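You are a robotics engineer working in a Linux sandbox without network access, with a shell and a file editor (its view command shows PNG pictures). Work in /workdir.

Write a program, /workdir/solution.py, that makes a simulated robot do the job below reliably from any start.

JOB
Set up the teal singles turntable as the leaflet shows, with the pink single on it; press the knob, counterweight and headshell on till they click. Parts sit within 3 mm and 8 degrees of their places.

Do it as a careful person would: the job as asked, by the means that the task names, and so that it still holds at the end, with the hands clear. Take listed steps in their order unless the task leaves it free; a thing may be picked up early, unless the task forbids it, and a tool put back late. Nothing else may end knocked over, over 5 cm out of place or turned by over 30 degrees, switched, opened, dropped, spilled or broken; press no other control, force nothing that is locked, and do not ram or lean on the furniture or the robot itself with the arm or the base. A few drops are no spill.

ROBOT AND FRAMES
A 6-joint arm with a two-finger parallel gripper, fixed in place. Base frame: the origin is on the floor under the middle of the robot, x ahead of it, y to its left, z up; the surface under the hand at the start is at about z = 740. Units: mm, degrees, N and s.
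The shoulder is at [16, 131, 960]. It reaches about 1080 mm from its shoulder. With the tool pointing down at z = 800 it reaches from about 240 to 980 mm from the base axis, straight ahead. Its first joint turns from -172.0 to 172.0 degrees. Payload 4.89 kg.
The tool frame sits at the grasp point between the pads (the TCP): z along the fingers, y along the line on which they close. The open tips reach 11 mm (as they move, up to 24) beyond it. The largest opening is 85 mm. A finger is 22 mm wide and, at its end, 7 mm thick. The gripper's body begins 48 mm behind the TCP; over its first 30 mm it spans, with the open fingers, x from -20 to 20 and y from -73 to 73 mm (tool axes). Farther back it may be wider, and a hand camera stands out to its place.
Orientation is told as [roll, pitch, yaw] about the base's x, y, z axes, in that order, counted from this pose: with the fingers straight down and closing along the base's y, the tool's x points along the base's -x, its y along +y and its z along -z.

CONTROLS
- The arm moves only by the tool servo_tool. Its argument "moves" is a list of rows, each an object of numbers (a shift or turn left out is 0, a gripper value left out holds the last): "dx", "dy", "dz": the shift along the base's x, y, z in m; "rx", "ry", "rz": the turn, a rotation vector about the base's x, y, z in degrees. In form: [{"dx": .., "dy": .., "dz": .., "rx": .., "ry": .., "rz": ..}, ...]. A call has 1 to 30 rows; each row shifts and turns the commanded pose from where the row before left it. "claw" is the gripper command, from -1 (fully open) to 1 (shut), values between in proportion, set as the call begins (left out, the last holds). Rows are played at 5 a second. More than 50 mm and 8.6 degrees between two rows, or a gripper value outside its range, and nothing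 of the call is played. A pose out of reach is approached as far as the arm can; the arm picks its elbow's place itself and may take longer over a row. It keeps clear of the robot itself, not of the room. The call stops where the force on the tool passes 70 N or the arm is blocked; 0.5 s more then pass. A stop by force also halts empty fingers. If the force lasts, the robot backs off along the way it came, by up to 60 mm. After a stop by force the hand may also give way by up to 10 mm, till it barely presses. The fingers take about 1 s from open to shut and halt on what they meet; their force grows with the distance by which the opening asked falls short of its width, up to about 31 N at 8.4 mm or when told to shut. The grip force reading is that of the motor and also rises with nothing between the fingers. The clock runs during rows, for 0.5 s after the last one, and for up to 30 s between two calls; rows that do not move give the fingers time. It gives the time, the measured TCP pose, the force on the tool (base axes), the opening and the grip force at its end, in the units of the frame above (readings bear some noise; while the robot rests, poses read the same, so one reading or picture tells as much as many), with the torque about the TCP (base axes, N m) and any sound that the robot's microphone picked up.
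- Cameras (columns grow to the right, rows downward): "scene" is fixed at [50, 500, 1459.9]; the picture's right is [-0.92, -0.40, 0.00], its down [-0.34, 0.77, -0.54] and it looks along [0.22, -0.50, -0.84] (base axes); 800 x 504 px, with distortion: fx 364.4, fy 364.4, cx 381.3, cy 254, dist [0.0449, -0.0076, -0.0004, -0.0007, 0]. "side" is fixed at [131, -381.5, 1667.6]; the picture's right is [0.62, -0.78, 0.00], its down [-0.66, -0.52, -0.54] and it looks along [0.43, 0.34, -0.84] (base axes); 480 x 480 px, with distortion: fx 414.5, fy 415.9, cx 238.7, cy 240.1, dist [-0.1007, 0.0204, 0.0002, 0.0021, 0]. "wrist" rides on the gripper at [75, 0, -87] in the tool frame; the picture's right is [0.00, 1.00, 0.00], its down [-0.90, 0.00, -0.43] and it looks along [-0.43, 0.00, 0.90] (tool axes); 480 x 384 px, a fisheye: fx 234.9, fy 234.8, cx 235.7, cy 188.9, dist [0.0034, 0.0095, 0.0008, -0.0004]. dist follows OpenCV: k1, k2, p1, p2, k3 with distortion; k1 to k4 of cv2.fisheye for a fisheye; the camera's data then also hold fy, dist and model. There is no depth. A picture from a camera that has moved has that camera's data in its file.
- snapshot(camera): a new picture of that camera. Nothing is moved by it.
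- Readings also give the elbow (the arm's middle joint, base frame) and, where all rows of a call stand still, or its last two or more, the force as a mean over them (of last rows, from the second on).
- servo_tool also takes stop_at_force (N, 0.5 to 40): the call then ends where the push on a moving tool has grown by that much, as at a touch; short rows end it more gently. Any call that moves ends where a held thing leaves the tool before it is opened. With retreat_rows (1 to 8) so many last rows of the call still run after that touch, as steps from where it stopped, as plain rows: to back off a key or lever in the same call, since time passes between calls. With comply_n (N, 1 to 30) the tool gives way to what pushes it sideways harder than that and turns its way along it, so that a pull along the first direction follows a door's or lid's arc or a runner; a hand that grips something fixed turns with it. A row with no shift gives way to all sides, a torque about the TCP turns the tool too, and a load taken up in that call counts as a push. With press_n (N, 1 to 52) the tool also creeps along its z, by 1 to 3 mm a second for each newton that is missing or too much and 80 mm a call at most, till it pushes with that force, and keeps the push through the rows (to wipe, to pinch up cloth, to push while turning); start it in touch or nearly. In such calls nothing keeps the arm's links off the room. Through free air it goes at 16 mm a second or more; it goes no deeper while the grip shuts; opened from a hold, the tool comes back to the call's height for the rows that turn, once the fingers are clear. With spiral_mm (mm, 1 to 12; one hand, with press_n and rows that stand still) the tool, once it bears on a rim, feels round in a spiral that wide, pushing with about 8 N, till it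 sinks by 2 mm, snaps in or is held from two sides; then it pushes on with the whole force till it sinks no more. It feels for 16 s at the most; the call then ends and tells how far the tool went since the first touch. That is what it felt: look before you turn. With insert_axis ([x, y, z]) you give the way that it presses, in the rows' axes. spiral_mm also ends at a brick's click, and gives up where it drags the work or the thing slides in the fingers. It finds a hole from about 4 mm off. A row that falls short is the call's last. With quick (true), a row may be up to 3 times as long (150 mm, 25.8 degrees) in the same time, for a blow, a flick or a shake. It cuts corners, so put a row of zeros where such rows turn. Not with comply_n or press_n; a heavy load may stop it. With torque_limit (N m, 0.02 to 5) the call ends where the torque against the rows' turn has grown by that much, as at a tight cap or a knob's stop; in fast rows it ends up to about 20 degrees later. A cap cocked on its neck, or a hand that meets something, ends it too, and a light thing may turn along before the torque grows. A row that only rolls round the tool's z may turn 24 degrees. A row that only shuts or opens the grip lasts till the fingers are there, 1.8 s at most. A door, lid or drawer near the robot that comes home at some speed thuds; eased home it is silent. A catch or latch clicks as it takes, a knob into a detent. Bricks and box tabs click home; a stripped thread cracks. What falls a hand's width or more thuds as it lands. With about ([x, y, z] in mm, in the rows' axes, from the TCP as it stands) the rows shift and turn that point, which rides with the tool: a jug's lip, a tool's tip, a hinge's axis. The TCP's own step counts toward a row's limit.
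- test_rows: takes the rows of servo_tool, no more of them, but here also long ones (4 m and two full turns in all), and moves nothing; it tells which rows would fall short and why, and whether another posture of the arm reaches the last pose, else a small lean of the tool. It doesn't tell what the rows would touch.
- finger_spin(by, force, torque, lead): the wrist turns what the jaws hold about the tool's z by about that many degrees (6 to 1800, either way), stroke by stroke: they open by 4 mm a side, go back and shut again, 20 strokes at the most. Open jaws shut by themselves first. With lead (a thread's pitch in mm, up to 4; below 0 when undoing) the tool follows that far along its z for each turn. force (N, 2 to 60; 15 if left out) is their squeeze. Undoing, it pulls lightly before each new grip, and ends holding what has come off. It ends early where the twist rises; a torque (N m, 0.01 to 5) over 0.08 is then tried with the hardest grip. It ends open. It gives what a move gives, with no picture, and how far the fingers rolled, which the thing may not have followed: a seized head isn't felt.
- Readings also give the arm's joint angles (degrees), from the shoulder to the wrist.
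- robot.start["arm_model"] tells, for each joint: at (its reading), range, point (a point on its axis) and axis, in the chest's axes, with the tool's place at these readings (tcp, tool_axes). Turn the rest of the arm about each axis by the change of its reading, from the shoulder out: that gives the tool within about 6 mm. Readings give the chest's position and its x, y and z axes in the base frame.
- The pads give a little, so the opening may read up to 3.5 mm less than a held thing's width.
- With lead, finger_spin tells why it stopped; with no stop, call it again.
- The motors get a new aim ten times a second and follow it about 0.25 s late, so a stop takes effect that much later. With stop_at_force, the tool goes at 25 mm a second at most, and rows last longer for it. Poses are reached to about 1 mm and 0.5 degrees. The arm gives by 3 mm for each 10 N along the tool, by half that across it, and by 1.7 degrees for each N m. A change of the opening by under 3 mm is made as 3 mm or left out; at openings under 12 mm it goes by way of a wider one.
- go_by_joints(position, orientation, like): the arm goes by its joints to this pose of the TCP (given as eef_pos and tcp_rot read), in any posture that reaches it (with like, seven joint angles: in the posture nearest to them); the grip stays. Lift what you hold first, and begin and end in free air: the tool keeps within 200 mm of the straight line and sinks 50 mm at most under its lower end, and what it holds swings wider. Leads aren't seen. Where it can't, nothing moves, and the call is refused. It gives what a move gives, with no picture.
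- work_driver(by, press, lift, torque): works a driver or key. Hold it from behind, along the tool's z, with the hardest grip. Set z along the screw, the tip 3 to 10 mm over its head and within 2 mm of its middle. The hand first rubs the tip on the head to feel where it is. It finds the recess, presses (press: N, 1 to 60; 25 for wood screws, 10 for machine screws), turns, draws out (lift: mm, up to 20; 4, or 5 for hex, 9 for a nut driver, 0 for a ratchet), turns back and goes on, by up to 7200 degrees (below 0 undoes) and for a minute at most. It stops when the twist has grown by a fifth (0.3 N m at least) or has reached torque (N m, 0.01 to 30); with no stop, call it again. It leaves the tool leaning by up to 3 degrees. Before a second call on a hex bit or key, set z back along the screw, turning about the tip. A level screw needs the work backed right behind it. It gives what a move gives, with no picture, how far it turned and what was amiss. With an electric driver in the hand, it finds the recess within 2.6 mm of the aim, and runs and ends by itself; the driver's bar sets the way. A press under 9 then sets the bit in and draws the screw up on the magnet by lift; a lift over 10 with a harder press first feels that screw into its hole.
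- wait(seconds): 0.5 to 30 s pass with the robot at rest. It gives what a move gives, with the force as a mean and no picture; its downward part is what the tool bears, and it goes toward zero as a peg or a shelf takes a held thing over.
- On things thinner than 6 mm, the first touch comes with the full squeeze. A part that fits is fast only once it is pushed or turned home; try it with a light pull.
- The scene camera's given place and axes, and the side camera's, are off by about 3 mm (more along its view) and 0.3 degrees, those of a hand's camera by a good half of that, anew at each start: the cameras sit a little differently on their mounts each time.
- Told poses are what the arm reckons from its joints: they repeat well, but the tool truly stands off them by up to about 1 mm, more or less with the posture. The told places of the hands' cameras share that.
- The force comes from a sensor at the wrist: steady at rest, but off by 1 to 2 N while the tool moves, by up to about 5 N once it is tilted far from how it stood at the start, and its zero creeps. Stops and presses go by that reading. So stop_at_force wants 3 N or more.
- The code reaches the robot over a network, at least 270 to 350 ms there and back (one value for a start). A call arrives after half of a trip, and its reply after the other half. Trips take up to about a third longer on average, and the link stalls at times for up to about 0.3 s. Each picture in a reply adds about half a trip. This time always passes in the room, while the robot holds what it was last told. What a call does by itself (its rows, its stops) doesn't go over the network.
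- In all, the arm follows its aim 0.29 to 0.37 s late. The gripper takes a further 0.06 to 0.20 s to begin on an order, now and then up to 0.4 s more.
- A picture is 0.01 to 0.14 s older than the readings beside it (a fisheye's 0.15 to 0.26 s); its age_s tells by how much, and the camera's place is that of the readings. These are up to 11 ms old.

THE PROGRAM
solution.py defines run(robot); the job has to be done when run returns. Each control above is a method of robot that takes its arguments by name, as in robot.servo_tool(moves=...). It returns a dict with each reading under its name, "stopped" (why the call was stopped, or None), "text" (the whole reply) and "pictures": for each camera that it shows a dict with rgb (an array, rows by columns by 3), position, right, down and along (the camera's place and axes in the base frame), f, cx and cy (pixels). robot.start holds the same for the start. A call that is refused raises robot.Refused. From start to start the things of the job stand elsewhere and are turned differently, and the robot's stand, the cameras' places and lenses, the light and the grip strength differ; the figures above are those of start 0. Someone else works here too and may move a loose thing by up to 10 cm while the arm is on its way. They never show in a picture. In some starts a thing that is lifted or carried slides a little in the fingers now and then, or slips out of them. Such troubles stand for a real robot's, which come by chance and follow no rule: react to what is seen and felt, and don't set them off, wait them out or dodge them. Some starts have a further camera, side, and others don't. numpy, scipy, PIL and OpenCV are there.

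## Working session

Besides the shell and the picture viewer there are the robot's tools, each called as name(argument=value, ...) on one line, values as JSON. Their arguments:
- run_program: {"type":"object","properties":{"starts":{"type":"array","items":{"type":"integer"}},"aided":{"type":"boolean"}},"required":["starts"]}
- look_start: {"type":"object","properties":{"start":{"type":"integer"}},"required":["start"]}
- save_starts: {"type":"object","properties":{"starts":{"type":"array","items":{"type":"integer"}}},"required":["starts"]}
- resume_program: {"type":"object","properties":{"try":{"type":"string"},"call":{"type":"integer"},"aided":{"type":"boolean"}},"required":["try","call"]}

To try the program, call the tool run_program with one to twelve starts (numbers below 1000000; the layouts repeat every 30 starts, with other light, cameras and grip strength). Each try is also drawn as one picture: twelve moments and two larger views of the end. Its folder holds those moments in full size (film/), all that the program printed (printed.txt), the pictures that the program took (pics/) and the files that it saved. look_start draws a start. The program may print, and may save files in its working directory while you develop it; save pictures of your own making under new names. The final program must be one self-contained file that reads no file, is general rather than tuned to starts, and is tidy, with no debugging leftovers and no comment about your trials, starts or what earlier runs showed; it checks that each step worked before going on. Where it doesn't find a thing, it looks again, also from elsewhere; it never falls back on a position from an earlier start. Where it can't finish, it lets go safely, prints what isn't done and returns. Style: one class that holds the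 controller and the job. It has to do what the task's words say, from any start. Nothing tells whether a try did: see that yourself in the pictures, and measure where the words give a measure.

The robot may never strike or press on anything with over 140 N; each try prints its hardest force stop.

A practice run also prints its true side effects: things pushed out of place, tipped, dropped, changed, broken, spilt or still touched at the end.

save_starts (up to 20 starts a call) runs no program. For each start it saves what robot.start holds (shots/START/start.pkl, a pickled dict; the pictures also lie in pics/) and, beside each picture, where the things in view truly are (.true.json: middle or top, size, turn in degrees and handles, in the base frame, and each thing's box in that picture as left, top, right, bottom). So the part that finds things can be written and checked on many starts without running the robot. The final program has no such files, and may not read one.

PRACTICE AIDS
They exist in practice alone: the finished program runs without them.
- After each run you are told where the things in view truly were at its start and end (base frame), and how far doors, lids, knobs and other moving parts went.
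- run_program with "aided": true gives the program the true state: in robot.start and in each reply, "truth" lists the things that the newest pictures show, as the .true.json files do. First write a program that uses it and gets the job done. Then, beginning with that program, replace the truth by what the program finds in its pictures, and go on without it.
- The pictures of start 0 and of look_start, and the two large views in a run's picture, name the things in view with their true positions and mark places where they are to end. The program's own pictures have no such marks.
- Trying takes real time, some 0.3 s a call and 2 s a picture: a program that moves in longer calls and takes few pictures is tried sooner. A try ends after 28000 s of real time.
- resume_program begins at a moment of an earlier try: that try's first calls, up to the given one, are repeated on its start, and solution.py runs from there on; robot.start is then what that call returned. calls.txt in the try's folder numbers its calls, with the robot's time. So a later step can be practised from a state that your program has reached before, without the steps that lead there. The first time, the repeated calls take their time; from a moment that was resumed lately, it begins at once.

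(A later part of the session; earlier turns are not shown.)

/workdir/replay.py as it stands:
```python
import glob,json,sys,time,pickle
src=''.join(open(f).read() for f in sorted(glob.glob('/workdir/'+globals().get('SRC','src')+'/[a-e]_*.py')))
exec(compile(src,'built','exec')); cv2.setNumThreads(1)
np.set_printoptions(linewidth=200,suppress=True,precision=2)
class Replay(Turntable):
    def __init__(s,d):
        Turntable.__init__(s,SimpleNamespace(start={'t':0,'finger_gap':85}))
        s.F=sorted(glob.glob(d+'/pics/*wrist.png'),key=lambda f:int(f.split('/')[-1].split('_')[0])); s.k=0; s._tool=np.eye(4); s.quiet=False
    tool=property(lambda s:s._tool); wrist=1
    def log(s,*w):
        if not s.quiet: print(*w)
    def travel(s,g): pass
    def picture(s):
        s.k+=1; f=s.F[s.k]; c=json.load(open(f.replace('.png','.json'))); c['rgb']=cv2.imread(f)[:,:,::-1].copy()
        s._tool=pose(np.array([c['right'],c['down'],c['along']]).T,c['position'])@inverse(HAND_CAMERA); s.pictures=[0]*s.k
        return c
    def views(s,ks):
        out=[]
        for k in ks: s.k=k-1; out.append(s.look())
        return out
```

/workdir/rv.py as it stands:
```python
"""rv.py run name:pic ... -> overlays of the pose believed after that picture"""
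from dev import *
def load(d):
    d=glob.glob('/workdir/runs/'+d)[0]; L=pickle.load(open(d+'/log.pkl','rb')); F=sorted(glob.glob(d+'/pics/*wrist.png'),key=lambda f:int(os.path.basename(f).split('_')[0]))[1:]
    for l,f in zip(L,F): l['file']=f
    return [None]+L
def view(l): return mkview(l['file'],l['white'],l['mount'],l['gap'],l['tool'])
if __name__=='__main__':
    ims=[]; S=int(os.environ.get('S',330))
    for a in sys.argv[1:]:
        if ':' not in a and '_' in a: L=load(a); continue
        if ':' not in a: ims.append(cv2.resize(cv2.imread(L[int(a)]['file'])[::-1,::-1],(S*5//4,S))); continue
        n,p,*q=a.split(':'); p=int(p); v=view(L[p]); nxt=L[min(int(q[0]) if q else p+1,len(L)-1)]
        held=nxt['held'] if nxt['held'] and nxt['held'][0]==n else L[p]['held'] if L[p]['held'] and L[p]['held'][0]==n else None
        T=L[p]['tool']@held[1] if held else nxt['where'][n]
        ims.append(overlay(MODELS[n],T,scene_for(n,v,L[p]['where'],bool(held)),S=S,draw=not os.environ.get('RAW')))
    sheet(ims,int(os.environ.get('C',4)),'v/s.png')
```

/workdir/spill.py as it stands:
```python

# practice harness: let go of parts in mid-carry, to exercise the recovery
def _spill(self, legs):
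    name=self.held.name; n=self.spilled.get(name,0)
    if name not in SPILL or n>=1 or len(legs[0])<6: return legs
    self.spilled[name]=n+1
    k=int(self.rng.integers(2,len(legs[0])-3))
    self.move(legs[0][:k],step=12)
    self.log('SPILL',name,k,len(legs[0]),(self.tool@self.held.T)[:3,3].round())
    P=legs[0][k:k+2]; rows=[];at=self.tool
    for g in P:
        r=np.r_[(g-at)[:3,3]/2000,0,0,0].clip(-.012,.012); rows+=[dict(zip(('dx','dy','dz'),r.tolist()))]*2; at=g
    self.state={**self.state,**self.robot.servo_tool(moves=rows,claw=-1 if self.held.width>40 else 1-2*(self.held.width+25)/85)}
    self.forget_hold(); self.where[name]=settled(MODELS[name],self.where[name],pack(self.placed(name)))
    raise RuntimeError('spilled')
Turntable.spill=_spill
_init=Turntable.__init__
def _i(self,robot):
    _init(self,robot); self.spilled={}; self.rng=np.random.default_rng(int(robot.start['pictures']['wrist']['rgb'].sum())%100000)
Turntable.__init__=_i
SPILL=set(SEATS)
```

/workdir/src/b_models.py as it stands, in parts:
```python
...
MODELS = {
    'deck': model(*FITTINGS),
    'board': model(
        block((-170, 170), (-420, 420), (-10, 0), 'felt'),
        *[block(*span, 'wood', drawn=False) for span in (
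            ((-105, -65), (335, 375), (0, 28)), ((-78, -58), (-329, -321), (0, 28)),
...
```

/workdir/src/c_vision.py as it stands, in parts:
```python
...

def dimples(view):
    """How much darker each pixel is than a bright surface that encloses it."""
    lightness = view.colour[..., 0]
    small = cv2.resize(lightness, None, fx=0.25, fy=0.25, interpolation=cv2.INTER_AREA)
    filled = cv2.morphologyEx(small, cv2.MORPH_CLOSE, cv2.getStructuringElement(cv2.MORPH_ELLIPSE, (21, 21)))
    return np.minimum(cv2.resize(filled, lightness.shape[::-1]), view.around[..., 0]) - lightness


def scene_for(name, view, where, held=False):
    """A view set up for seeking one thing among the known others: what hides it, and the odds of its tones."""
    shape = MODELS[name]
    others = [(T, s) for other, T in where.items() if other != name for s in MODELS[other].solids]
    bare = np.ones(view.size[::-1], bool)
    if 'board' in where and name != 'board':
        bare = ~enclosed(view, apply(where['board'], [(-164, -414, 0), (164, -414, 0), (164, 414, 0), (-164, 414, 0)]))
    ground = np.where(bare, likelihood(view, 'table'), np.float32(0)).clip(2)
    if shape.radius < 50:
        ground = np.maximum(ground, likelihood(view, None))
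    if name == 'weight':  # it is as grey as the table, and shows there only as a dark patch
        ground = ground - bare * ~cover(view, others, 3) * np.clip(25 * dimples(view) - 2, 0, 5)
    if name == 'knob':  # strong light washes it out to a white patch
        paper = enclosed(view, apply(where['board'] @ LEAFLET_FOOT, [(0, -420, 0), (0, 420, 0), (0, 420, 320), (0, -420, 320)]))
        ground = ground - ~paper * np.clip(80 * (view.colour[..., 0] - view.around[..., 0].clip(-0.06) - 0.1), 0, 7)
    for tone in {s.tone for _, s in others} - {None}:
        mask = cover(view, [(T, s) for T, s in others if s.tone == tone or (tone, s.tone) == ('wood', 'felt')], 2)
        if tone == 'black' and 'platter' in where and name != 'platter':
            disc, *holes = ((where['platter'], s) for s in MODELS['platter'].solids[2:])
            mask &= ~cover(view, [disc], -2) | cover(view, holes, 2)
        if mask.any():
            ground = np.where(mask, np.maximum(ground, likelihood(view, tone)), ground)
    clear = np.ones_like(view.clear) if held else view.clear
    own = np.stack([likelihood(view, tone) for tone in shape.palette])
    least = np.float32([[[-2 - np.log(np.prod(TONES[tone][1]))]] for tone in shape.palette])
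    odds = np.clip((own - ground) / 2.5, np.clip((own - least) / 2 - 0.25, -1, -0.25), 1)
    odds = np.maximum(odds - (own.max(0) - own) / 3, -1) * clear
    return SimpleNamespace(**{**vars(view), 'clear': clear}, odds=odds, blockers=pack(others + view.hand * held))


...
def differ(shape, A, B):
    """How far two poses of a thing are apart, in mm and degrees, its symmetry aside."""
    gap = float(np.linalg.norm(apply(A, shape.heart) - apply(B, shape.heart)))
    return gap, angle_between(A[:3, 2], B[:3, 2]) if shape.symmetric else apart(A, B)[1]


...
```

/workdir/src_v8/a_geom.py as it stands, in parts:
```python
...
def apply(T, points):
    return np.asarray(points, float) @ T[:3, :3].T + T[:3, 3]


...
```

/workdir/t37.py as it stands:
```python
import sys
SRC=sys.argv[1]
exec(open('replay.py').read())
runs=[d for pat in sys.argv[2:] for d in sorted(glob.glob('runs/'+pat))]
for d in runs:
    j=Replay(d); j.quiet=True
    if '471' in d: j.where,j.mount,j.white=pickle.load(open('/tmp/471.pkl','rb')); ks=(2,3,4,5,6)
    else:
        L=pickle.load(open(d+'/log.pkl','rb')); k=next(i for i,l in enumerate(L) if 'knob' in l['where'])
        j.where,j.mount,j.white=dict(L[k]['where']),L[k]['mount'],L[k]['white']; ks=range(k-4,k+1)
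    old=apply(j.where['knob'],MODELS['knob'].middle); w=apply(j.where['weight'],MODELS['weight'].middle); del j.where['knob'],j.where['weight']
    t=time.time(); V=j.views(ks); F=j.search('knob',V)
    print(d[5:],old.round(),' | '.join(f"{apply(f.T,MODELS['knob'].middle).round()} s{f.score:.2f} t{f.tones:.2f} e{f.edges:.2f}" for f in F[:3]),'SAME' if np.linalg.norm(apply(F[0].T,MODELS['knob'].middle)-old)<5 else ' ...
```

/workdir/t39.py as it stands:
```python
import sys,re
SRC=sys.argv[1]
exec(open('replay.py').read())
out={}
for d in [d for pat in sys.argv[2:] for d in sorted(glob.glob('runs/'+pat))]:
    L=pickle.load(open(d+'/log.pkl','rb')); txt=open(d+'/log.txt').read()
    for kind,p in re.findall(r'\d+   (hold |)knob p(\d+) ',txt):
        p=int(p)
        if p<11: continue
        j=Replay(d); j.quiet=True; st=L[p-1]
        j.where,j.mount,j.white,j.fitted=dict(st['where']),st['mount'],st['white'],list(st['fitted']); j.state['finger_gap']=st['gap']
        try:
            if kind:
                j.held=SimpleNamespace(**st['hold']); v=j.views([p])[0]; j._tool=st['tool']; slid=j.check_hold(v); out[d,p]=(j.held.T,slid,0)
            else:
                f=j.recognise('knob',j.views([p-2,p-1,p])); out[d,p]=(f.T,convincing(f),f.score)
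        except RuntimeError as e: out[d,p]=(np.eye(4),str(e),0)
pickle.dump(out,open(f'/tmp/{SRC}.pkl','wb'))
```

```bash
cd /workdir && grep -n "knob\|!!\|weight p6" runs/030_start232/log.txt | cut -c1-130 | head -12; python - <<'E'
exec(open('/workdir/replay.py').read())
A,B=(pickle.load(open(f'/tmp/{s}.pkl','rb')) for s in('src_v8','src'))
k=('runs/030_start232',37); print(apply(A[k][0],MODELS['knob'].middle),apply(B[k][0],MODELS['knob'].middle))
E
python rv.py '030_start232' 35 36 37
```

```text
11:18   knob p6 at [ 578.2 -245.8  758.1] tilt 0 s2.5 t0.40 e0.56 1.0/0.57 1.0/0.64 1.0/0.57 0.0/0.00 0.0/0.00 
12:18   weight p6 at [ 581.3 -203.2  763.8] tilt 94 s1.7 t0.14 e0.41 1.0/0.38 1.0/0.52 1.0/0.44 0.7/0.35 0.0/0.00 
55:290   knob p37 at [ 658.1 -292.5  758.1] tilt 0 s0.8 t-0.01 e0.45 0.0/0.00 1.0/0.47 1.0/0.54 
56:302   knob p40 at [ 658.4 -292.7  757.5] tilt 0 s1.8 t0.21 e0.50 1.0/0.56 1.0/0.47 0.8/0.59 
57:302 == knob [269.7  62.9 -40.1] False
58:302 plan knob 1.4 w22 tilt 0
59:314   refit knob p41 by [-0.2 -0.2  0. ] [ 0. -0.  0.] t0.44 e0.45 sh1.00
61:332   hold knob p42 by [0.1 0.2 0. ] [-0.   0.3  0. ] s0.39 t0.37 e0.28 sh1.00 
62:332   loose knob p42 by [ 0.3  0.2 -0.2] [-0.   1.8  0. ] s0.44 t0.40 e0.30 sh1.00 
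73:370   refit knob p45 by [-0.1 -0.  -0. ] [-0.1  0.   0. ] t0.30 e0.62 sh1.00
74:370   refit knob p45 by [-0. -0.  0.] [-0.1  0.   0. ] t0.30 e0.62 sh1.00
93:492 !! the tonearm is not between the fingers
[ 658.06 -292.48  758.12] [ 499.86 -118.1   828.08]
```

View /workdir/v/s.png

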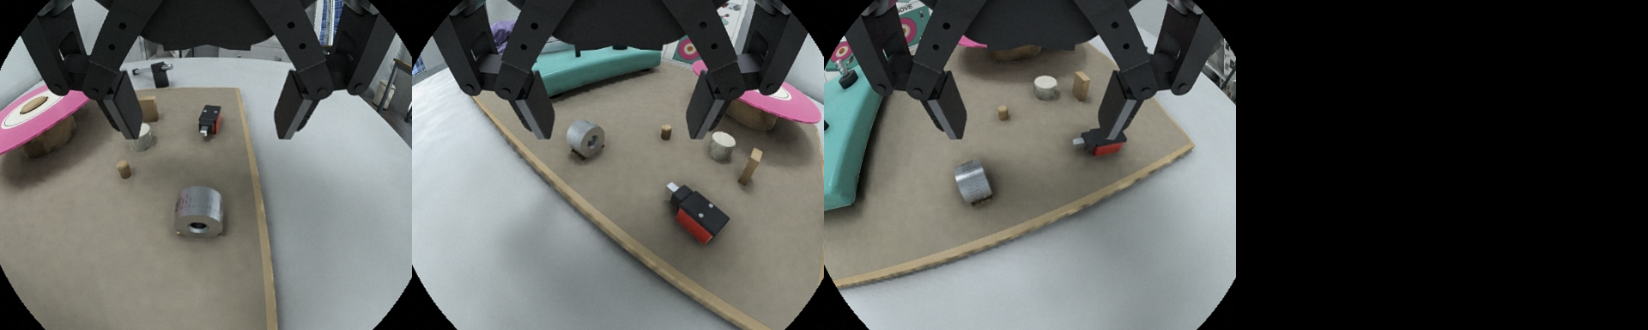

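```bash
cd /workdir && python - <<'E'
p='src/c_vision.py'; s=open(p).read()
a=s[s.index("def dimples(view):"):s.index("def scene_for(")]
s=s.replace(a,'''def backdrop(view, operation):
    """Each pixel's lightness once the small dark patches (closing) or bright ones (opening) are painted out."""
    lightness = view.colour[..., 0]
    small = cv2.resize(lightness, None, fx=0.25, fy=0.25, interpolation=cv2.INTER_AREA)
    plain = cv2.morphologyEx(small, operation, cv2.getStructuringElement(cv2.MORPH_ELLIPSE, (21, 21)))
    return cv2.resize(plain, lightness.shape[::-1])


def dimples(view):
    """How much darker each pixel is than a bright surface that encloses it."""
    return np.minimum(backdrop(view, cv2.MORPH_CLOSE), view.around[..., 0]) - view.colour[..., 0]


def gleams(view):
    """How much brighter each pixel is than the surface that encloses it, and than the table."""
    return view.colour[..., 0] - np.maximum(backdrop(view, cv2.MORPH_OPEN), view.around[..., 0]).clip(-0.04)


''')
s=s.replace("np.clip(80 * (view.colour[..., 0] - view.around[..., 0].clip(-0.06) - 0.1), 0, 7)","np.clip(80 * gleams(view) - 9, 0, 7)")
open(p,'w').write(s)
E
(python t37.py src 044_start471 '021_*' 020_start11[68] '034_*' '042_*' > /tmp/b.txt 2>&1 &) ; python t39.py src '03[034]_*' '042_*'; python - <<'E'
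exec(open('/workdir/replay.py').read())
A,B=(pickle.load(open(f'/tmp/{s}.pkl','rb')) for s in('src_v8','src')); print(len(A),len(B))
for k in A:
    g=differ(MODELS['knob'],A[k][0],B[k][0])
    if g[0]>0.3 or g[1]>1.5 or A[k][1]!=B[k][1]: print(k,np.round(g,1),A[k][1:],B[k][1:])
E
wc -l /tmp/b.txt; grep -c SAME /tmp/b.txt; grep "DIFF\|236\|116\|250\|266" /tmp/b.txt | sed -E 's/ +/ /g' | cut -c1-170; python -c "
import re
print(sorted(round((lambda v:v[0]-max([x for x in v[1:] if abs(x-v[0])>.05]+[0]))([float(x) for x in re.findall(r' s(-?[\d.]+)',l)]),1) for l in open('/tmp/b.txt')))"
```

```text
101 101
('runs/042_start348', 43) [ 90.9 156.4] (np.False_, np.float64(0.045107680902416715)) (np.False_, np.float64(0.10454789195818309))
33 /tmp/b.txt
30
044_start471 [ 631. -105. 766.] [ 579. -229. 752.] s2.87 t0.56 e0.57 | [ 569. -263. 819.] s0.11 t-0.16 e0.26 DIFF 6s
021_start205 [ 682. -154. 766.] [ 633. -265. 753.] s2.69 t0.55 e0.54 | [ 682. -154. 766.] s0.84 t0.11 e0.33 | [ 624. -303. 817.] s0.29 t-0.27 e0.31 DIFF 6s
021_start206 [ 631. -258. 766.] [ 578. -402. 752.] s1.56 t-0.04 e0.52 | [ 631. -258. 766.] s0.77 t0.04 e0.32 DIFF 5s
020_start116 [ 577. -401. 753.] [ 577. -401. 753.] s3.29 t0.67 e0.61 | [ 631. -257. 765.] s1.65 t0.41 e0.35 | [ 979. -488. 825.] s0.51 t0.53 e0.32 SAME 6s
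034_start236 [ 577. -399. 752.] [ 577. -399. 752.] s2.24 t0.22 e0.56 | [ 630. -254. 764.] s1.21 t0.28 e0.32 SAME 7s
034_start250 [ 583. -379. 753.] [ 583. -379. 753.] s2.60 t0.50 e0.54 | [ 632. -207. 766.] s0.94 t0.17 e0.31 SAME 5s
034_start266 [ 578. -398. 753.] [ 578. -398. 753.] s2.61 t0.65 e0.50 | [ 631. -253. 767.] s1.36 t0.51 e0.30 | [ 569. -376. 828.] s0.18 t-0.11 e0.26 SAME 6s
[0.3, 0.7, 0.7, 0.8, 0.8, 1.0, 1.2, 1.3, 1.4, 1.4, 1.6, 1.6, 1.6, 1.6, 1.7, 1.7, 1.8, 1.8, 1.9, 1.9, 1.9, 1.9, 1.9, 2.0, 2.1, 2.1, 2.1, 2.2, 2.3, 2.3, 2.8, 2.9, 3.0]
```

```bash
cd /workdir && python build.py final && cp solution.py final_049.py && awk '{ if (length>m) m=length } END {print m, NR}' solution.py && grep -c '^class ' solution.py; grep -n '#D\|log(\|open(\|truth\|imwrite' solution.py; diff final_043.py solution.py
```

```text
1981 lines
131 1981
1
413:    colour = np.log(cv2.resize(rgb[10:300, 100:380], (56, 58), interpolation=cv2.INTER_AREA) / white + 0.05) @ TO_TONE.T
430:    colour = np.log(cv2.GaussianBlur(rgb, (0, 0), 0.7) + 0.05) @ TO_TONE.T
484:        view.likelihoods[tone] = -4.5 * np.log1p(misfit / 6) - np.float32(np.log(np.prod(spread)))
530:    least = np.float32([[[-2 - np.log(np.prod(TONES[tone][1]))]] for tone in shape.palette])
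1432:    def in_the_open(self, name, T):
1444:            return self.in_the_open(name, found.T), score
1552:                if found.edges < 0.17 or not self.in_the_open(name, found.T):
270c270,271
< LEAFLET = block((0, 400), (-420, 420), (-20, 320), frame=shift(186, 0, -10) @ turn(Y, 29.5))
---
> LEAFLET_FOOT = shift(186, 0, -10) @ turn(Y, 29.5)
> LEAFLET = block((0, 400), (-420, 420), (-20, 320), frame=LEAFLET_FOOT)
469a471,476
> def enclosed(view, corners):
>     """The pixels that a flat polygon covers."""
>     edge = np.vstack([line(corners[i - 1], corners[i])[:, :3] for i in range(len(corners))])
>     return cv2.fillPoly(np.zeros(view.size[::-1], np.uint8), [to_pixels(view, edge)[0].round().astype(np.int32)], 1) > 0
> 
> 
481,482c488,489
< def dimples(view):
<     """How much darker each pixel is than a bright surface that encloses it."""
---
> def backdrop(view, operation):
>     """Each pixel's lightness once the small dark patches (closing) or bright ones (opening) are painted out."""
485,486c492,503
<     filled = cv2.morphologyEx(small, cv2.MORPH_CLOSE, cv2.getStructuringElement(cv2.MORPH_ELLIPSE, (21, 21)))
<     return np.minimum(cv2.resize(filled, lightness.shape[::-1]), view.around[..., 0]) - lightness
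---
>     plain = cv2.morphologyEx(small, operation, cv2.getStructuringElement(cv2.MORPH_ELLIPSE, (21, 21)))
>     return cv2.resize(plain, lightness.shape[::-1])
> 
> 
> def dimples(view):
>     """How much darker each pixel is than a bright surface that encloses it."""
>     return np.minimum(backdrop(view, cv2.MORPH_CLOSE), view.around[..., 0]) - view.colour[..., 0]
> 
> 
> def gleams(view):
>     """How much brighter each pixel is than the surface that encloses it, and than the table."""
>     return view.colour[..., 0] - np.maximum(backdrop(view, cv2.MORPH_OPEN), view.around[..., 0]).clip(-0.04)
493c510
<     bare = np.ones(view.size[::-1], np.uint8)
---
>     bare = np.ones(view.size[::-1], bool)
495,498c512,513
<         corners = apply(where['board'], [(-164, -414, 0), (164, -414, 0), (164, 414, 0), (-164, 414, 0)])
<         edge = np.vstack([line(corners[i - 1], corners[i])[:, :3] for i in range(4)])
<         cv2.fillPoly(bare, [to_pixels(view, edge)[0].round().astype(np.int32)], 0)
<     ground = np.where(bare > 0, likelihood(view, 'table'), np.float32(0)).clip(2)
---
>         bare = ~enclosed(view, apply(where['board'], [(-164, -414, 0), (164, -414, 0), (164, 414, 0), (-164, 414, 0)]))
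>     ground = np.where(bare, likelihood(view, 'table'), np.float32(0)).clip(2)
502a518,520
>     if name == 'knob':  # strong light washes it out to a white patch
>         paper = enclosed(view, apply(where['board'] @ LEAFLET_FOOT, [(0, -420, 0), (0, 420, 0), (0, 420, 320), (0, -420, 320)]))
>         ground = ground - ~paper * np.clip(80 * gleams(view) - 9, 0, 7)
751a770
>     always = 2 if name == 'knob' else 1  # the likeliest place for the knob may be the counterweight's
764c783
<         if results and scores.max() < 0.1 * len(near):
---
>         if len(results) >= always and scores.max() < 0.1 * len(near):
```

run_program(starts=[473,475,477,478,461,468,501,506,531,536,520,490])

```text
start 473: the program ran to its end; ended at 812 s after 334 calls; force stops 0; side effects: none; picture: runs/049_start473/film.png
truly, at the start (base frame, mm): singles turntable middle [735.0, -56.0, 794.0], turned -89.0 degrees; spindle hub middle [631.0, 404.0, 778.0], turned 47.0 degrees; drive wheel middle [542.0, 376.0, 755.0], turned -15.0 degrees; small platter middle [770.0, 285.0, 758.0], turned -82.0 degrees; centre adapter middle [561.0, 212.0, 756.0], turned -142.0 degrees; pink vinyl single middle [772.0, -300.0, 796.0], turned -90.0 degrees; short tonearm middle [506.0, -446.0, 752.0], turned -99.0 degrees; red headshell middle [580.0, -304.0, 758.0], turned -10.0 degrees; tonearm counterweight middle [582.0, -205.0, 763.0], turned 0.0 degrees; cream speed knob middle [521.0, -377.0, 748.0], turned -108.0 degrees; beige felt board middle [710.0, 0.0, 770.0], turned -90.0 degrees
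truly, at the end (base frame, mm): singles turntable middle [735.0, -56.0, 794.0], turned -89.0 degrees; spindle hub middle [734.0, -16.0, 796.0], turned 14.0 degrees; drive wheel middle [790.0, -15.0, 795.0], turned -29.0 degrees; small platter middle [735.0, -16.0, 802.0], turned -89.0 degrees; centre adapter middle [734.0, -16.0, 816.0], turned -171.0 degrees; pink vinyl single middle [734.0, -16.0, 811.0], turned -70.0 degrees; short tonearm middle [744.0, -151.0, 822.0], turned -88.0 degrees; red headshell middle [656.0, -154.0, 829.0], turned -88.0 degrees; tonearm counterweight middle [816.0, -149.0, 833.0], turned 92.0 degrees; cream speed knob middle [650.0, -115.0, 798.0], turned -122.0 degrees; beige felt board middle [710.0, 0.0, 770.0], turned -90.0 degrees; turntable leaflet middle [997.0, 19.0, 873.0], turned -90.0 degrees

start 475: the program ran to its end; ended at 805 s after 334 calls; force stops 0; side effects: none; picture: runs/049_start475/film.png
truly, at the start (base frame, mm): singles turntable middle [790.0, 50.0, 794.0], turned -90.0 degrees; spindle hub middle [728.0, 452.0, 771.0], turned 15.0 degrees; drive wheel middle [659.0, 391.0, 755.0], turned -67.0 degrees; small platter middle [870.0, 335.0, 758.0], turned -82.0 degrees; centre adapter middle [635.0, 224.0, 755.0], turned 136.0 degrees; pink vinyl single middle [872.0, -250.0, 796.0], turned -90.0 degrees; short tonearm middle [626.0, -410.0, 752.0], turned 5.0 degrees; red headshell middle [680.0, -254.0, 758.0], turned -10.0 degrees; tonearm counterweight middle [682.0, -155.0, 763.0], turned 0.0 degrees; cream speed knob middle [631.0, -265.0, 753.0], turned 11.0 degrees; beige felt board middle [810.0, 50.0, 770.0], turned -90.0 degrees
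truly, at the end (base frame, mm): singles turntable middle [790.0, 50.0, 794.0], turned -90.0 degrees; spindle hub middle [790.0, 90.0, 796.0], turned -52.0 degrees; drive wheel middle [845.0, 90.0, 795.0], turned -97.0 degrees; small platter middle [790.0, 90.0, 802.0], turned -89.0 degrees; centre adapter middle [790.0, 90.0, 816.0], turned 142.0 degrees; pink vinyl single middle [790.0, 90.0, 811.0], turned -90.0 degrees; short tonearm middle [798.0, -45.0, 822.0], turned -90.0 degrees; red headshell middle [709.0, -46.0, 829.0], turned -90.0 degrees; tonearm counterweight middle [869.0, -44.0, 833.0], turned 91.0 degrees; cream speed knob middle [704.0, -8.0, 798.0], turned 9.0 degrees; beige felt board middle [810.0, 50.0, 770.0], turned -90.0 degrees; turntable leaflet middle [1111.0, -23.0, 873.0], turned -89.0 degrees

start 477: the program ran to its end; ended at 869 s after 357 calls; force stops 0; side effects: none; picture: runs/049_start477/film.png
truly, at the start (base frame, mm): singles turntable middle [703.0, 45.0, 794.0], turned 151.0 degrees; spindle hub middle [625.0, 405.0, 782.0], turned -90.0 degrees; drive wheel middle [550.0, 435.0, 755.0], turned 24.0 degrees; small platter middle [770.0, 335.0, 758.0], turned -82.0 degrees; centre adapter middle [529.0, 274.0, 753.0], turned 99.0 degrees; pink vinyl single middle [772.0, -250.0, 796.0], turned -90.0 degrees; short tonearm middle [647.0, -209.0, 762.0], turned 176.0 degrees; red headshell middle [580.0, -254.0, 758.0], turned -10.0 degrees; tonearm counterweight middle [582.0, -155.0, 763.0], turned 0.0 degrees; cream speed knob middle [518.0, -269.0, 748.0], turned 39.0 degrees
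truly, at the end (base frame, mm): singles turntable middle [703.0, 45.0, 794.0], turned 151.0 degrees; spindle hub middle [738.0, 26.0, 796.0], turned -120.0 degrees; drive wheel middle [711.0, -22.0, 795.0], turned -4.0 degrees; small platter middle [738.0, 26.0, 802.0], turned -29.0 degrees; centre adapter middle [738.0, 25.0, 816.0], turned 100.0 degrees; pink vinyl single middle [738.0, 25.0, 811.0], turned -70.0 degrees; short tonearm middle [617.0, 84.0, 822.0], turned 150.0 degrees; red headshell middle [660.0, 161.0, 829.0], turned 150.0 degrees; tonearm counterweight middle [581.0, 22.0, 833.0], turned -28.0 degrees; cream speed knob middle [694.0, 148.0, 798.0], turned 57.0 degrees; beige felt board middle [710.0, 50.0, 770.0], turned -90.0 degrees; turntable leaflet middle [1003.0, 61.0, 873.0], turned -88.0 degrees

start 478: the program ran to its end; ended at 1401 s after 565 calls; force stops 0; side effects: none; picture: runs/049_start478/film.png
truly, at the start (base frame, mm): singles turntable middle [886.0, 43.0, 794.0], turned 84.0 degrees; spindle hub middle [809.0, 473.0, 768.0], turned 93.0 degrees; drive wheel middle [717.0, 358.0, 755.0], turned 173.0 degrees; small platter middle [913.0, 328.0, 758.0], turned -82.0 degrees; centre adapter middle [687.0, 89.0, 756.0], turned 33.0 degrees; pink vinyl single middle [910.0, -257.0, 796.0], turned -90.0 degrees; short tonearm middle [610.0, -378.0, 752.0], turned -69.0 degrees; red headshell middle [718.0, -259.0, 758.0], turned -10.0 degrees; tonearm counterweight middle [721.0, -161.0, 763.0], turned 0.0 degrees; cream speed knob middle [742.0, -392.0, 748.0], turned 159.0 degrees
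truly, at the end (base frame, mm): singles turntable middle [886.0, 43.0, 794.0], turned 84.0 degrees; spindle hub middle [881.0, 3.0, 796.0], turned 22.0 degrees; drive wheel middle [827.0, 9.0, 795.0], turned 137.0 degrees; small platter middle [882.0, 3.0, 802.0], turned -96.0 degrees; centre adapter middle [881.0, 3.0, 816.0], turned 73.0 degrees; pink vinyl single middle [882.0, 3.0, 817.0], turned -100.0 degrees; short tonearm middle [887.0, 138.0, 822.0], turned 84.0 degrees; red headshell middle [975.0, 129.0, 829.0], turned 84.0 degrees; tonearm counterweight middle [817.0, 146.0, 833.0], turned -96.0 degrees; cream speed knob middle [977.0, 92.0, 798.0], turned -102.0 degrees; beige felt board middle [851.0, 43.0, 770.0], turned -90.0 degrees; turntable leaflet middle [1164.0, 71.0, 873.0], turned -91.0 degrees
Not done: single (there is no room beside the single).

start 461: the program ran to its end; ended at 1261 s after 467 calls; force stops 0; side effects: none; picture: runs/049_start461/film.png
truly, at the start (base frame, mm): singles turntable middle [640.0, -50.0, 794.0], turned -90.0 degrees; spindle hub middle [586.0, 354.0, 771.0], turned -16.0 degrees; drive wheel middle [513.0, 305.0, 755.0], turned 26.0 degrees; small platter middle [720.0, 235.0, 758.0], turned -82.0 degrees; centre adapter middle [535.0, 150.0, 756.0], turned -16.0 degrees; pink vinyl single middle [722.0, -350.0, 796.0], turned -90.0 degrees; short tonearm middle [580.0, -341.0, 764.0], turned 171.0 degrees; red headshell middle [530.0, -354.0, 758.0], turned -10.0 degrees; tonearm counterweight middle [532.0, -255.0, 763.0], turned 0.0 degrees; cream speed knob middle [465.0, -282.0, 748.0], turned -93.0 degrees
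truly, at the end (base frame, mm): singles turntable middle [640.0, -50.0, 794.0], turned -90.0 degrees; spindle hub middle [640.0, -10.0, 796.0], turned -59.0 degrees; drive wheel middle [695.0, -10.0, 795.0], turned -2.0 degrees; small platter middle [640.0, -10.0, 802.0], turned -90.0 degrees; centre adapter middle [639.0, -10.0, 816.0], turned -36.0 degrees; pink vinyl single middle [639.0, -10.0, 811.0], turned -60.0 degrees; short tonearm middle [648.0, -146.0, 822.0], turned -90.0 degrees; red headshell middle [559.0, -146.0, 829.0], turned -90.0 degrees; tonearm counterweight middle [719.0, -145.0, 833.0], turned 91.0 degrees; cream speed knob middle [554.0, -108.0, 798.0], turned -93.0 degrees; beige felt board middle [660.0, -50.0, 770.0], turned -90.0 degrees; turntable leaflet middle [958.0, -37.0, 873.0], turned -92.0 degrees

start 468: the program ran to its end; ended at 838 s after 327 calls; force stops 0; side effects: none; picture: runs/049_start468/film.png
truly, at the start (base frame, mm): singles turntable middle [830.0, -69.0, 794.0], turned 174.0 degrees; spindle hub middle [738.0, 301.0, 771.0], turned -71.0 degrees; drive wheel middle [631.0, 176.0, 751.0], turned -112.0 degrees; small platter middle [870.0, 185.0, 758.0], turned -82.0 degrees; centre adapter middle [635.0, 57.0, 755.0], turned 129.0 degrees; pink vinyl single middle [872.0, -400.0, 796.0], turned -90.0 degrees; short tonearm middle [642.0, -581.0, 752.0], turned -65.0 degrees; red headshell middle [680.0, -404.0, 758.0], turned -10.0 degrees; tonearm counterweight middle [682.0, -305.0, 763.0], turned 0.0 degrees; cream speed knob middle [745.0, -538.0, 748.0], turned -16.0 degrees
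truly, at the end (base frame, mm): singles turntable middle [830.0, -69.0, 794.0], turned 174.0 degrees; spindle hub middle [870.0, -73.0, 796.0], turned -162.0 degrees; drive wheel middle [864.0, -128.0, 795.0], turned -171.0 degrees; small platter middle [869.0, -73.0, 802.0], turned -6.0 degrees; centre adapter middle [869.0, -73.0, 816.0], turned 125.0 degrees; pink vinyl single middle [869.0, -74.0, 811.0], turned -49.0 degrees; short tonearm middle [735.0, -66.0, 822.0], turned 173.0 degrees; red headshell middle [745.0, 21.0, 829.0], turned 173.0 degrees; tonearm counterweight middle [727.0, -137.0, 833.0], turned -5.0 degrees; cream speed knob middle [781.0, 23.0, 798.0], turned 85.0 degrees; beige felt board middle [810.0, -100.0, 770.0], turned -90.0 degrees; turntable leaflet middle [1103.0, -63.0, 873.0], turned -89.0 degrees

start 501: the program ran to its end; ended at 784 s after 323 calls; force stops 0; side effects: none; picture: runs/049_start501/film.png
truly, at the start (base frame, mm): singles turntable middle [740.0, 100.0, 794.0], turned -90.0 degrees; spindle hub middle [676.0, 543.0, 761.0], turned 125.0 degrees; drive wheel middle [585.0, 388.0, 753.0], turned -111.0 degrees; small platter middle [820.0, 385.0, 758.0], turned -82.0 degrees; centre adapter middle [586.0, 304.0, 755.0], turned 117.0 degrees; pink vinyl single middle [822.0, -200.0, 796.0], turned -90.0 degrees; short tonearm middle [594.0, -134.0, 762.0], turned 0.0 degrees; red headshell middle [630.0, -204.0, 758.0], turned -10.0 degrees; tonearm counterweight middle [632.0, -105.0, 763.0], turned 0.0 degrees; cream speed knob middle [580.0, -229.0, 753.0], turned 61.0 degrees; beige felt board middle [760.0, 100.0, 770.0], turned -90.0 degrees
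truly, at the end (base frame, mm): singles turntable middle [740.0, 100.0, 794.0], turned -90.0 degrees; spindle hub middle [740.0, 140.0, 796.0], turned 74.0 degrees; drive wheel middle [795.0, 141.0, 795.0], turned -103.0 degrees; small platter middle [740.0, 140.0, 802.0], turned -91.0 degrees; centre adapter middle [740.0, 140.0, 816.0], turned 136.0 degrees; pink vinyl single middle [739.0, 141.0, 811.0], turned -79.0 degrees; short tonearm middle [748.0, 5.0, 822.0], turned -90.0 degrees; red headshell middle [659.0, 5.0, 829.0], turned -90.0 degrees; tonearm counterweight middle [819.0, 6.0, 833.0], turned 90.0 degrees; cream speed knob middle [654.0, 42.0, 798.0], turned 41.0 degrees; beige felt board middle [760.0, 100.0, 770.0], turned -90.0 degrees; turntable leaflet middle [1049.0, 77.0, 873.0], turned -90.0 degrees

start 506: the program ran to its end; ended at 857 s after 338 calls; force stops 0; side effects: none; picture: runs/049_start506/film.png
truly, at the start (base frame, mm): singles turntable middle [767.0, -23.0, 794.0], turned -179.0 degrees; spindle hub middle [682.0, 354.0, 771.0], turned 20.0 degrees; drive wheel middle [611.0, 293.0, 755.0], turned 75.0 degrees; small platter middle [820.0, 235.0, 758.0], turned -82.0 degrees; centre adapter middle [611.0, 143.0, 756.0], turned 87.0 degrees; pink vinyl single middle [822.0, -350.0, 796.0], turned -90.0 degrees; short tonearm middle [710.0, -335.0, 762.0], turned -177.0 degrees; red headshell middle [630.0, -354.0, 758.0], turned -10.0 degrees; tonearm counterweight middle [632.0, -255.0, 763.0], turned 0.0 degrees; cream speed knob middle [578.0, -399.0, 753.0], turned -44.0 degrees
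truly, at the end (base frame, mm): singles turntable middle [767.0, -23.0, 794.0], turned -179.0 degrees; spindle hub middle [807.0, -22.0, 796.0], turned -49.0 degrees; drive wheel middle [808.0, -77.0, 795.0], turned -15.0 degrees; small platter middle [807.0, -22.0, 802.0], turned -179.0 degrees; centre adapter middle [808.0, -23.0, 816.0], turned 58.0 degrees; pink vinyl single middle [808.0, -23.0, 811.0], turned -60.0 degrees; short tonearm middle [672.0, -33.0, 822.0], turned -178.0 degrees; red headshell middle [670.0, 55.0, 829.0], turned -178.0 degrees; tonearm counterweight middle [674.0, -104.0, 833.0], turned 171.0 degrees; cream speed knob middle [707.0, 62.0, 798.0], turned -31.0 degrees; beige felt board middle [760.0, -50.0, 770.0], turned -90.0 degrees; turntable leaflet middle [1062.0, -89.0, 873.0], turned -89.0 degrees

start 531: the program ran to its end; ended at 823 s after 324 calls; force stops 0; side effects: none; picture: runs/049_start531/film.png
truly, at the start (base frame, mm): singles turntable middle [740.0, 100.0, 794.0], turned -90.0 degrees; spindle hub middle [676.0, 543.0, 761.0], turned 125.0 degrees; drive wheel middle [586.0, 387.0, 753.0], turned -111.0 degrees; small platter middle [820.0, 385.0, 758.0], turned -82.0 degrees; centre adapter middle [586.0, 304.0, 755.0], turned 117.0 degrees; pink vinyl single middle [822.0, -200.0, 796.0], turned -90.0 degrees; short tonearm middle [594.0, -135.0, 762.0], turned 0.0 degrees; red headshell middle [630.0, -204.0, 758.0], turned -10.0 degrees; tonearm counterweight middle [632.0, -105.0, 763.0], turned 0.0 degrees; cream speed knob middle [580.0, -230.0, 753.0], turned 61.0 degrees
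truly, at the end (base frame, mm): singles turntable middle [740.0, 100.0, 794.0], turned -90.0 degrees; spindle hub middle [740.0, 140.0, 796.0], turned 71.0 degrees; drive wheel middle [795.0, 140.0, 795.0], turned -96.0 degrees; small platter middle [741.0, 140.0, 802.0], turned -90.0 degrees; centre adapter middle [740.0, 140.0, 816.0], turned 135.0 degrees; pink vinyl single middle [740.0, 140.0, 811.0], turned -100.0 degrees; short tonearm middle [748.0, 5.0, 822.0], turned -89.0 degrees; red headshell middle [659.0, 4.0, 829.0], turned -89.0 degrees; tonearm counterweight middle [819.0, 5.0, 833.0], turned 91.0 degrees; cream speed knob middle [654.0, 42.0, 798.0], turned 44.0 degrees; beige felt board middle [760.0, 100.0, 770.0], turned -90.0 degrees; turntable leaflet middle [1049.0, 76.0, 873.0], turned -90.0 degrees

start 536: the program ran to its end; ended at 944 s after 382 calls; force stops 0; side effects: none; picture: runs/049_start536/film.png
truly, at the start (base frame, mm): singles turntable middle [767.0, -23.0, 794.0], turned -179.0 degrees; spindle hub middle [682.0, 354.0, 771.0], turned 20.0 degrees; drive wheel middle [611.0, 293.0, 755.0], turned 75.0 degrees; small platter middle [820.0, 235.0, 758.0], turned -82.0 degrees; centre adapter middle [611.0, 143.0, 756.0], turned 87.0 degrees; pink vinyl single middle [822.0, -350.0, 796.0], turned -90.0 degrees; short tonearm middle [710.0, -335.0, 762.0], turned -177.0 degrees; red headshell middle [630.0, -354.0, 758.0], turned -10.0 degrees; tonearm counterweight middle [632.0, -255.0, 763.0], turned 0.0 degrees; cream speed knob middle [578.0, -399.0, 753.0], turned -44.0 degrees
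truly, at the end (base frame, mm): singles turntable middle [767.0, -23.0, 794.0], turned -179.0 degrees; spindle hub middle [807.0, -22.0, 796.0], turned -54.0 degrees; drive wheel middle [808.0, -77.0, 795.0], turned 3.0 degrees; small platter middle [807.0, -23.0, 802.0], turned -179.0 degrees; centre adapter middle [807.0, -23.0, 816.0], turned 75.0 degrees; pink vinyl single middle [807.0, -23.0, 811.0], turned -60.0 degrees; short tonearm middle [672.0, -33.0, 822.0], turned -178.0 degrees; red headshell middle [670.0, 56.0, 829.0], turned -178.0 degrees; tonearm counterweight middle [674.0, -104.0, 833.0], turned 2.0 degrees; cream speed knob middle [707.0, 62.0, 798.0], turned -29.0 degrees; beige felt board middle [760.0, -50.0, 770.0], turned -90.0 degrees; turntable leaflet middle [1062.0, -89.0, 873.0], turned -89.0 degrees

start 520: the program ran to its end; ended at 935 s after 361 calls; force stops 0; side effects: none; picture: runs/049_start520/film.png
truly, at the start (base frame, mm): singles turntable middle [770.0, -13.0, 794.0], turned 102.0 degrees; spindle hub middle [675.0, 355.0, 782.0], turned -90.0 degrees; drive wheel middle [643.0, 419.0, 755.0], turned -46.0 degrees; small platter middle [820.0, 285.0, 758.0], turned -82.0 degrees; centre adapter middle [601.0, 182.0, 756.0], turned -169.0 degrees; pink vinyl single middle [822.0, -300.0, 796.0], turned -90.0 degrees; short tonearm middle [683.0, -456.0, 749.0], turned -17.0 degrees; red headshell middle [630.0, -304.0, 758.0], turned -10.0 degrees; tonearm counterweight middle [632.0, -205.0, 763.0], turned 0.0 degrees; cream speed knob middle [580.0, -378.0, 753.0], turned 52.0 degrees; beige felt board middle [760.0, 0.0, 770.0], turned -90.0 degrees
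truly, at the end (base frame, mm): singles turntable middle [770.0, -13.0, 794.0], turned 102.0 degrees; spindle hub middle [779.0, -52.0, 796.0], turned -119.0 degrees; drive wheel middle [724.0, -63.0, 795.0], turned -79.0 degrees; small platter middle [779.0, -52.0, 802.0], turned -78.0 degrees; centre adapter middle [778.0, -52.0, 816.0], turned 158.0 degrees; pink vinyl single middle [778.0, -51.0, 811.0], turned -70.0 degrees; short tonearm middle [743.0, 78.0, 822.0], turned 101.0 degrees; red headshell middle [830.0, 95.0, 829.0], turned 101.0 degrees; tonearm counterweight middle [673.0, 64.0, 833.0], turned 100.0 degrees; cream speed knob middle [842.0, 61.0, 798.0], turned 57.0 degrees; beige felt board middle [760.0, 0.0, 770.0], turned -90.0 degrees; turntable leaflet middle [1066.0, -46.0, 873.0], turned -90.0 degrees

start 490: the program ran to its end; ended at 879 s after 364 calls; force stops 0; side effects: none; picture: runs/049_start490/film.png
truly, at the start (base frame, mm): singles turntable middle [770.0, -13.0, 794.0], turned 102.0 degrees; spindle hub middle [675.0, 355.0, 782.0], turned -90.0 degrees; drive wheel middle [643.0, 419.0, 755.0], turned -46.0 degrees; small platter middle [820.0, 285.0, 758.0], turned -82.0 degrees; centre adapter middle [601.0, 182.0, 756.0], turned -169.0 degrees; pink vinyl single middle [822.0, -300.0, 796.0], turned -90.0 degrees; short tonearm middle [683.0, -456.0, 749.0], turned -17.0 degrees; red headshell middle [630.0, -304.0, 758.0], turned -10.0 degrees; tonearm counterweight middle [632.0, -205.0, 763.0], turned 0.0 degrees; cream speed knob middle [580.0, -378.0, 753.0], turned 52.0 degrees
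truly, at the end (base frame, mm): singles turntable middle [770.0, -13.0, 794.0], turned 102.0 degrees; spindle hub middle [778.0, -52.0, 796.0], turned -121.0 degrees; drive wheel middle [724.0, -64.0, 795.0], turned -71.0 degrees; small platter middle [778.0, -52.0, 802.0], turned -78.0 degrees; centre adapter middle [778.0, -52.0, 816.0], turned 173.0 degrees; pink vinyl single middle [777.0, -52.0, 811.0], turned -70.0 degrees; short tonearm middle [743.0, 78.0, 822.0], turned 102.0 degrees; red headshell middle [829.0, 97.0, 829.0], turned 102.0 degrees; tonearm counterweight middle [673.0, 64.0, 833.0], turned -77.0 degrees; cream speed knob middle [842.0, 61.0, 798.0], turned 57.0 degrees; beige felt board middle [760.0, 0.0, 770.0], turned -90.0 degrees; turntable leaflet middle [1066.0, -46.0, 873.0], turned -90.0 degrees
```

```bash
cd /workdir && for r in runs/049_*; do echo "$r waits=$(grep -c ' wait' $r/calls.txt) printed=$(cat $r/printed.txt | tr '\n' ' ')"; done; head -5 runs/049_start478/calls.txt | cut -c1-250; grep -n 'wait' runs/049_start478/calls.txt | cut -c1-200; grep -n 'wait' runs/049_start461/calls.txt | cut -c1-200
```

```text
runs/049_start461 waits=3 printed=
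runs/049_start468 waits=1 printed=
runs/049_start473 waits=1 printed=
runs/049_start475 waits=1 printed=
runs/049_start477 waits=2 printed=
runs/049_start478 waits=9 printed=Not done: single (there is no room beside the single). 
runs/049_start490 waits=2 printed=
runs/049_start501 waits=1 printed=
runs/049_start506 waits=1 printed=
runs/049_start520 waits=1 printed=
runs/049_start531 waits=1 printed=
runs/049_start536 waits=2 printed=
1 2.4 s servo_tool
2 2.7 s snapshot
3 7.0 s servo_tool
4 7.4 s snapshot
5 10.1 s servo_tool
347:347 942.8 s wait
374:374 999.6 s wait
401:401 1057.0 s wait
428:428 1113.8 s wait
455:455 1171.6 s wait
482:482 1228.5 s wait
509:509 1285.1 s wait
536:536 1341.6 s wait
563:563 1398.0 s wait
69:69 191.2 s wait
97:97 287.3 s wait
465:465 1257.1 s wait
```

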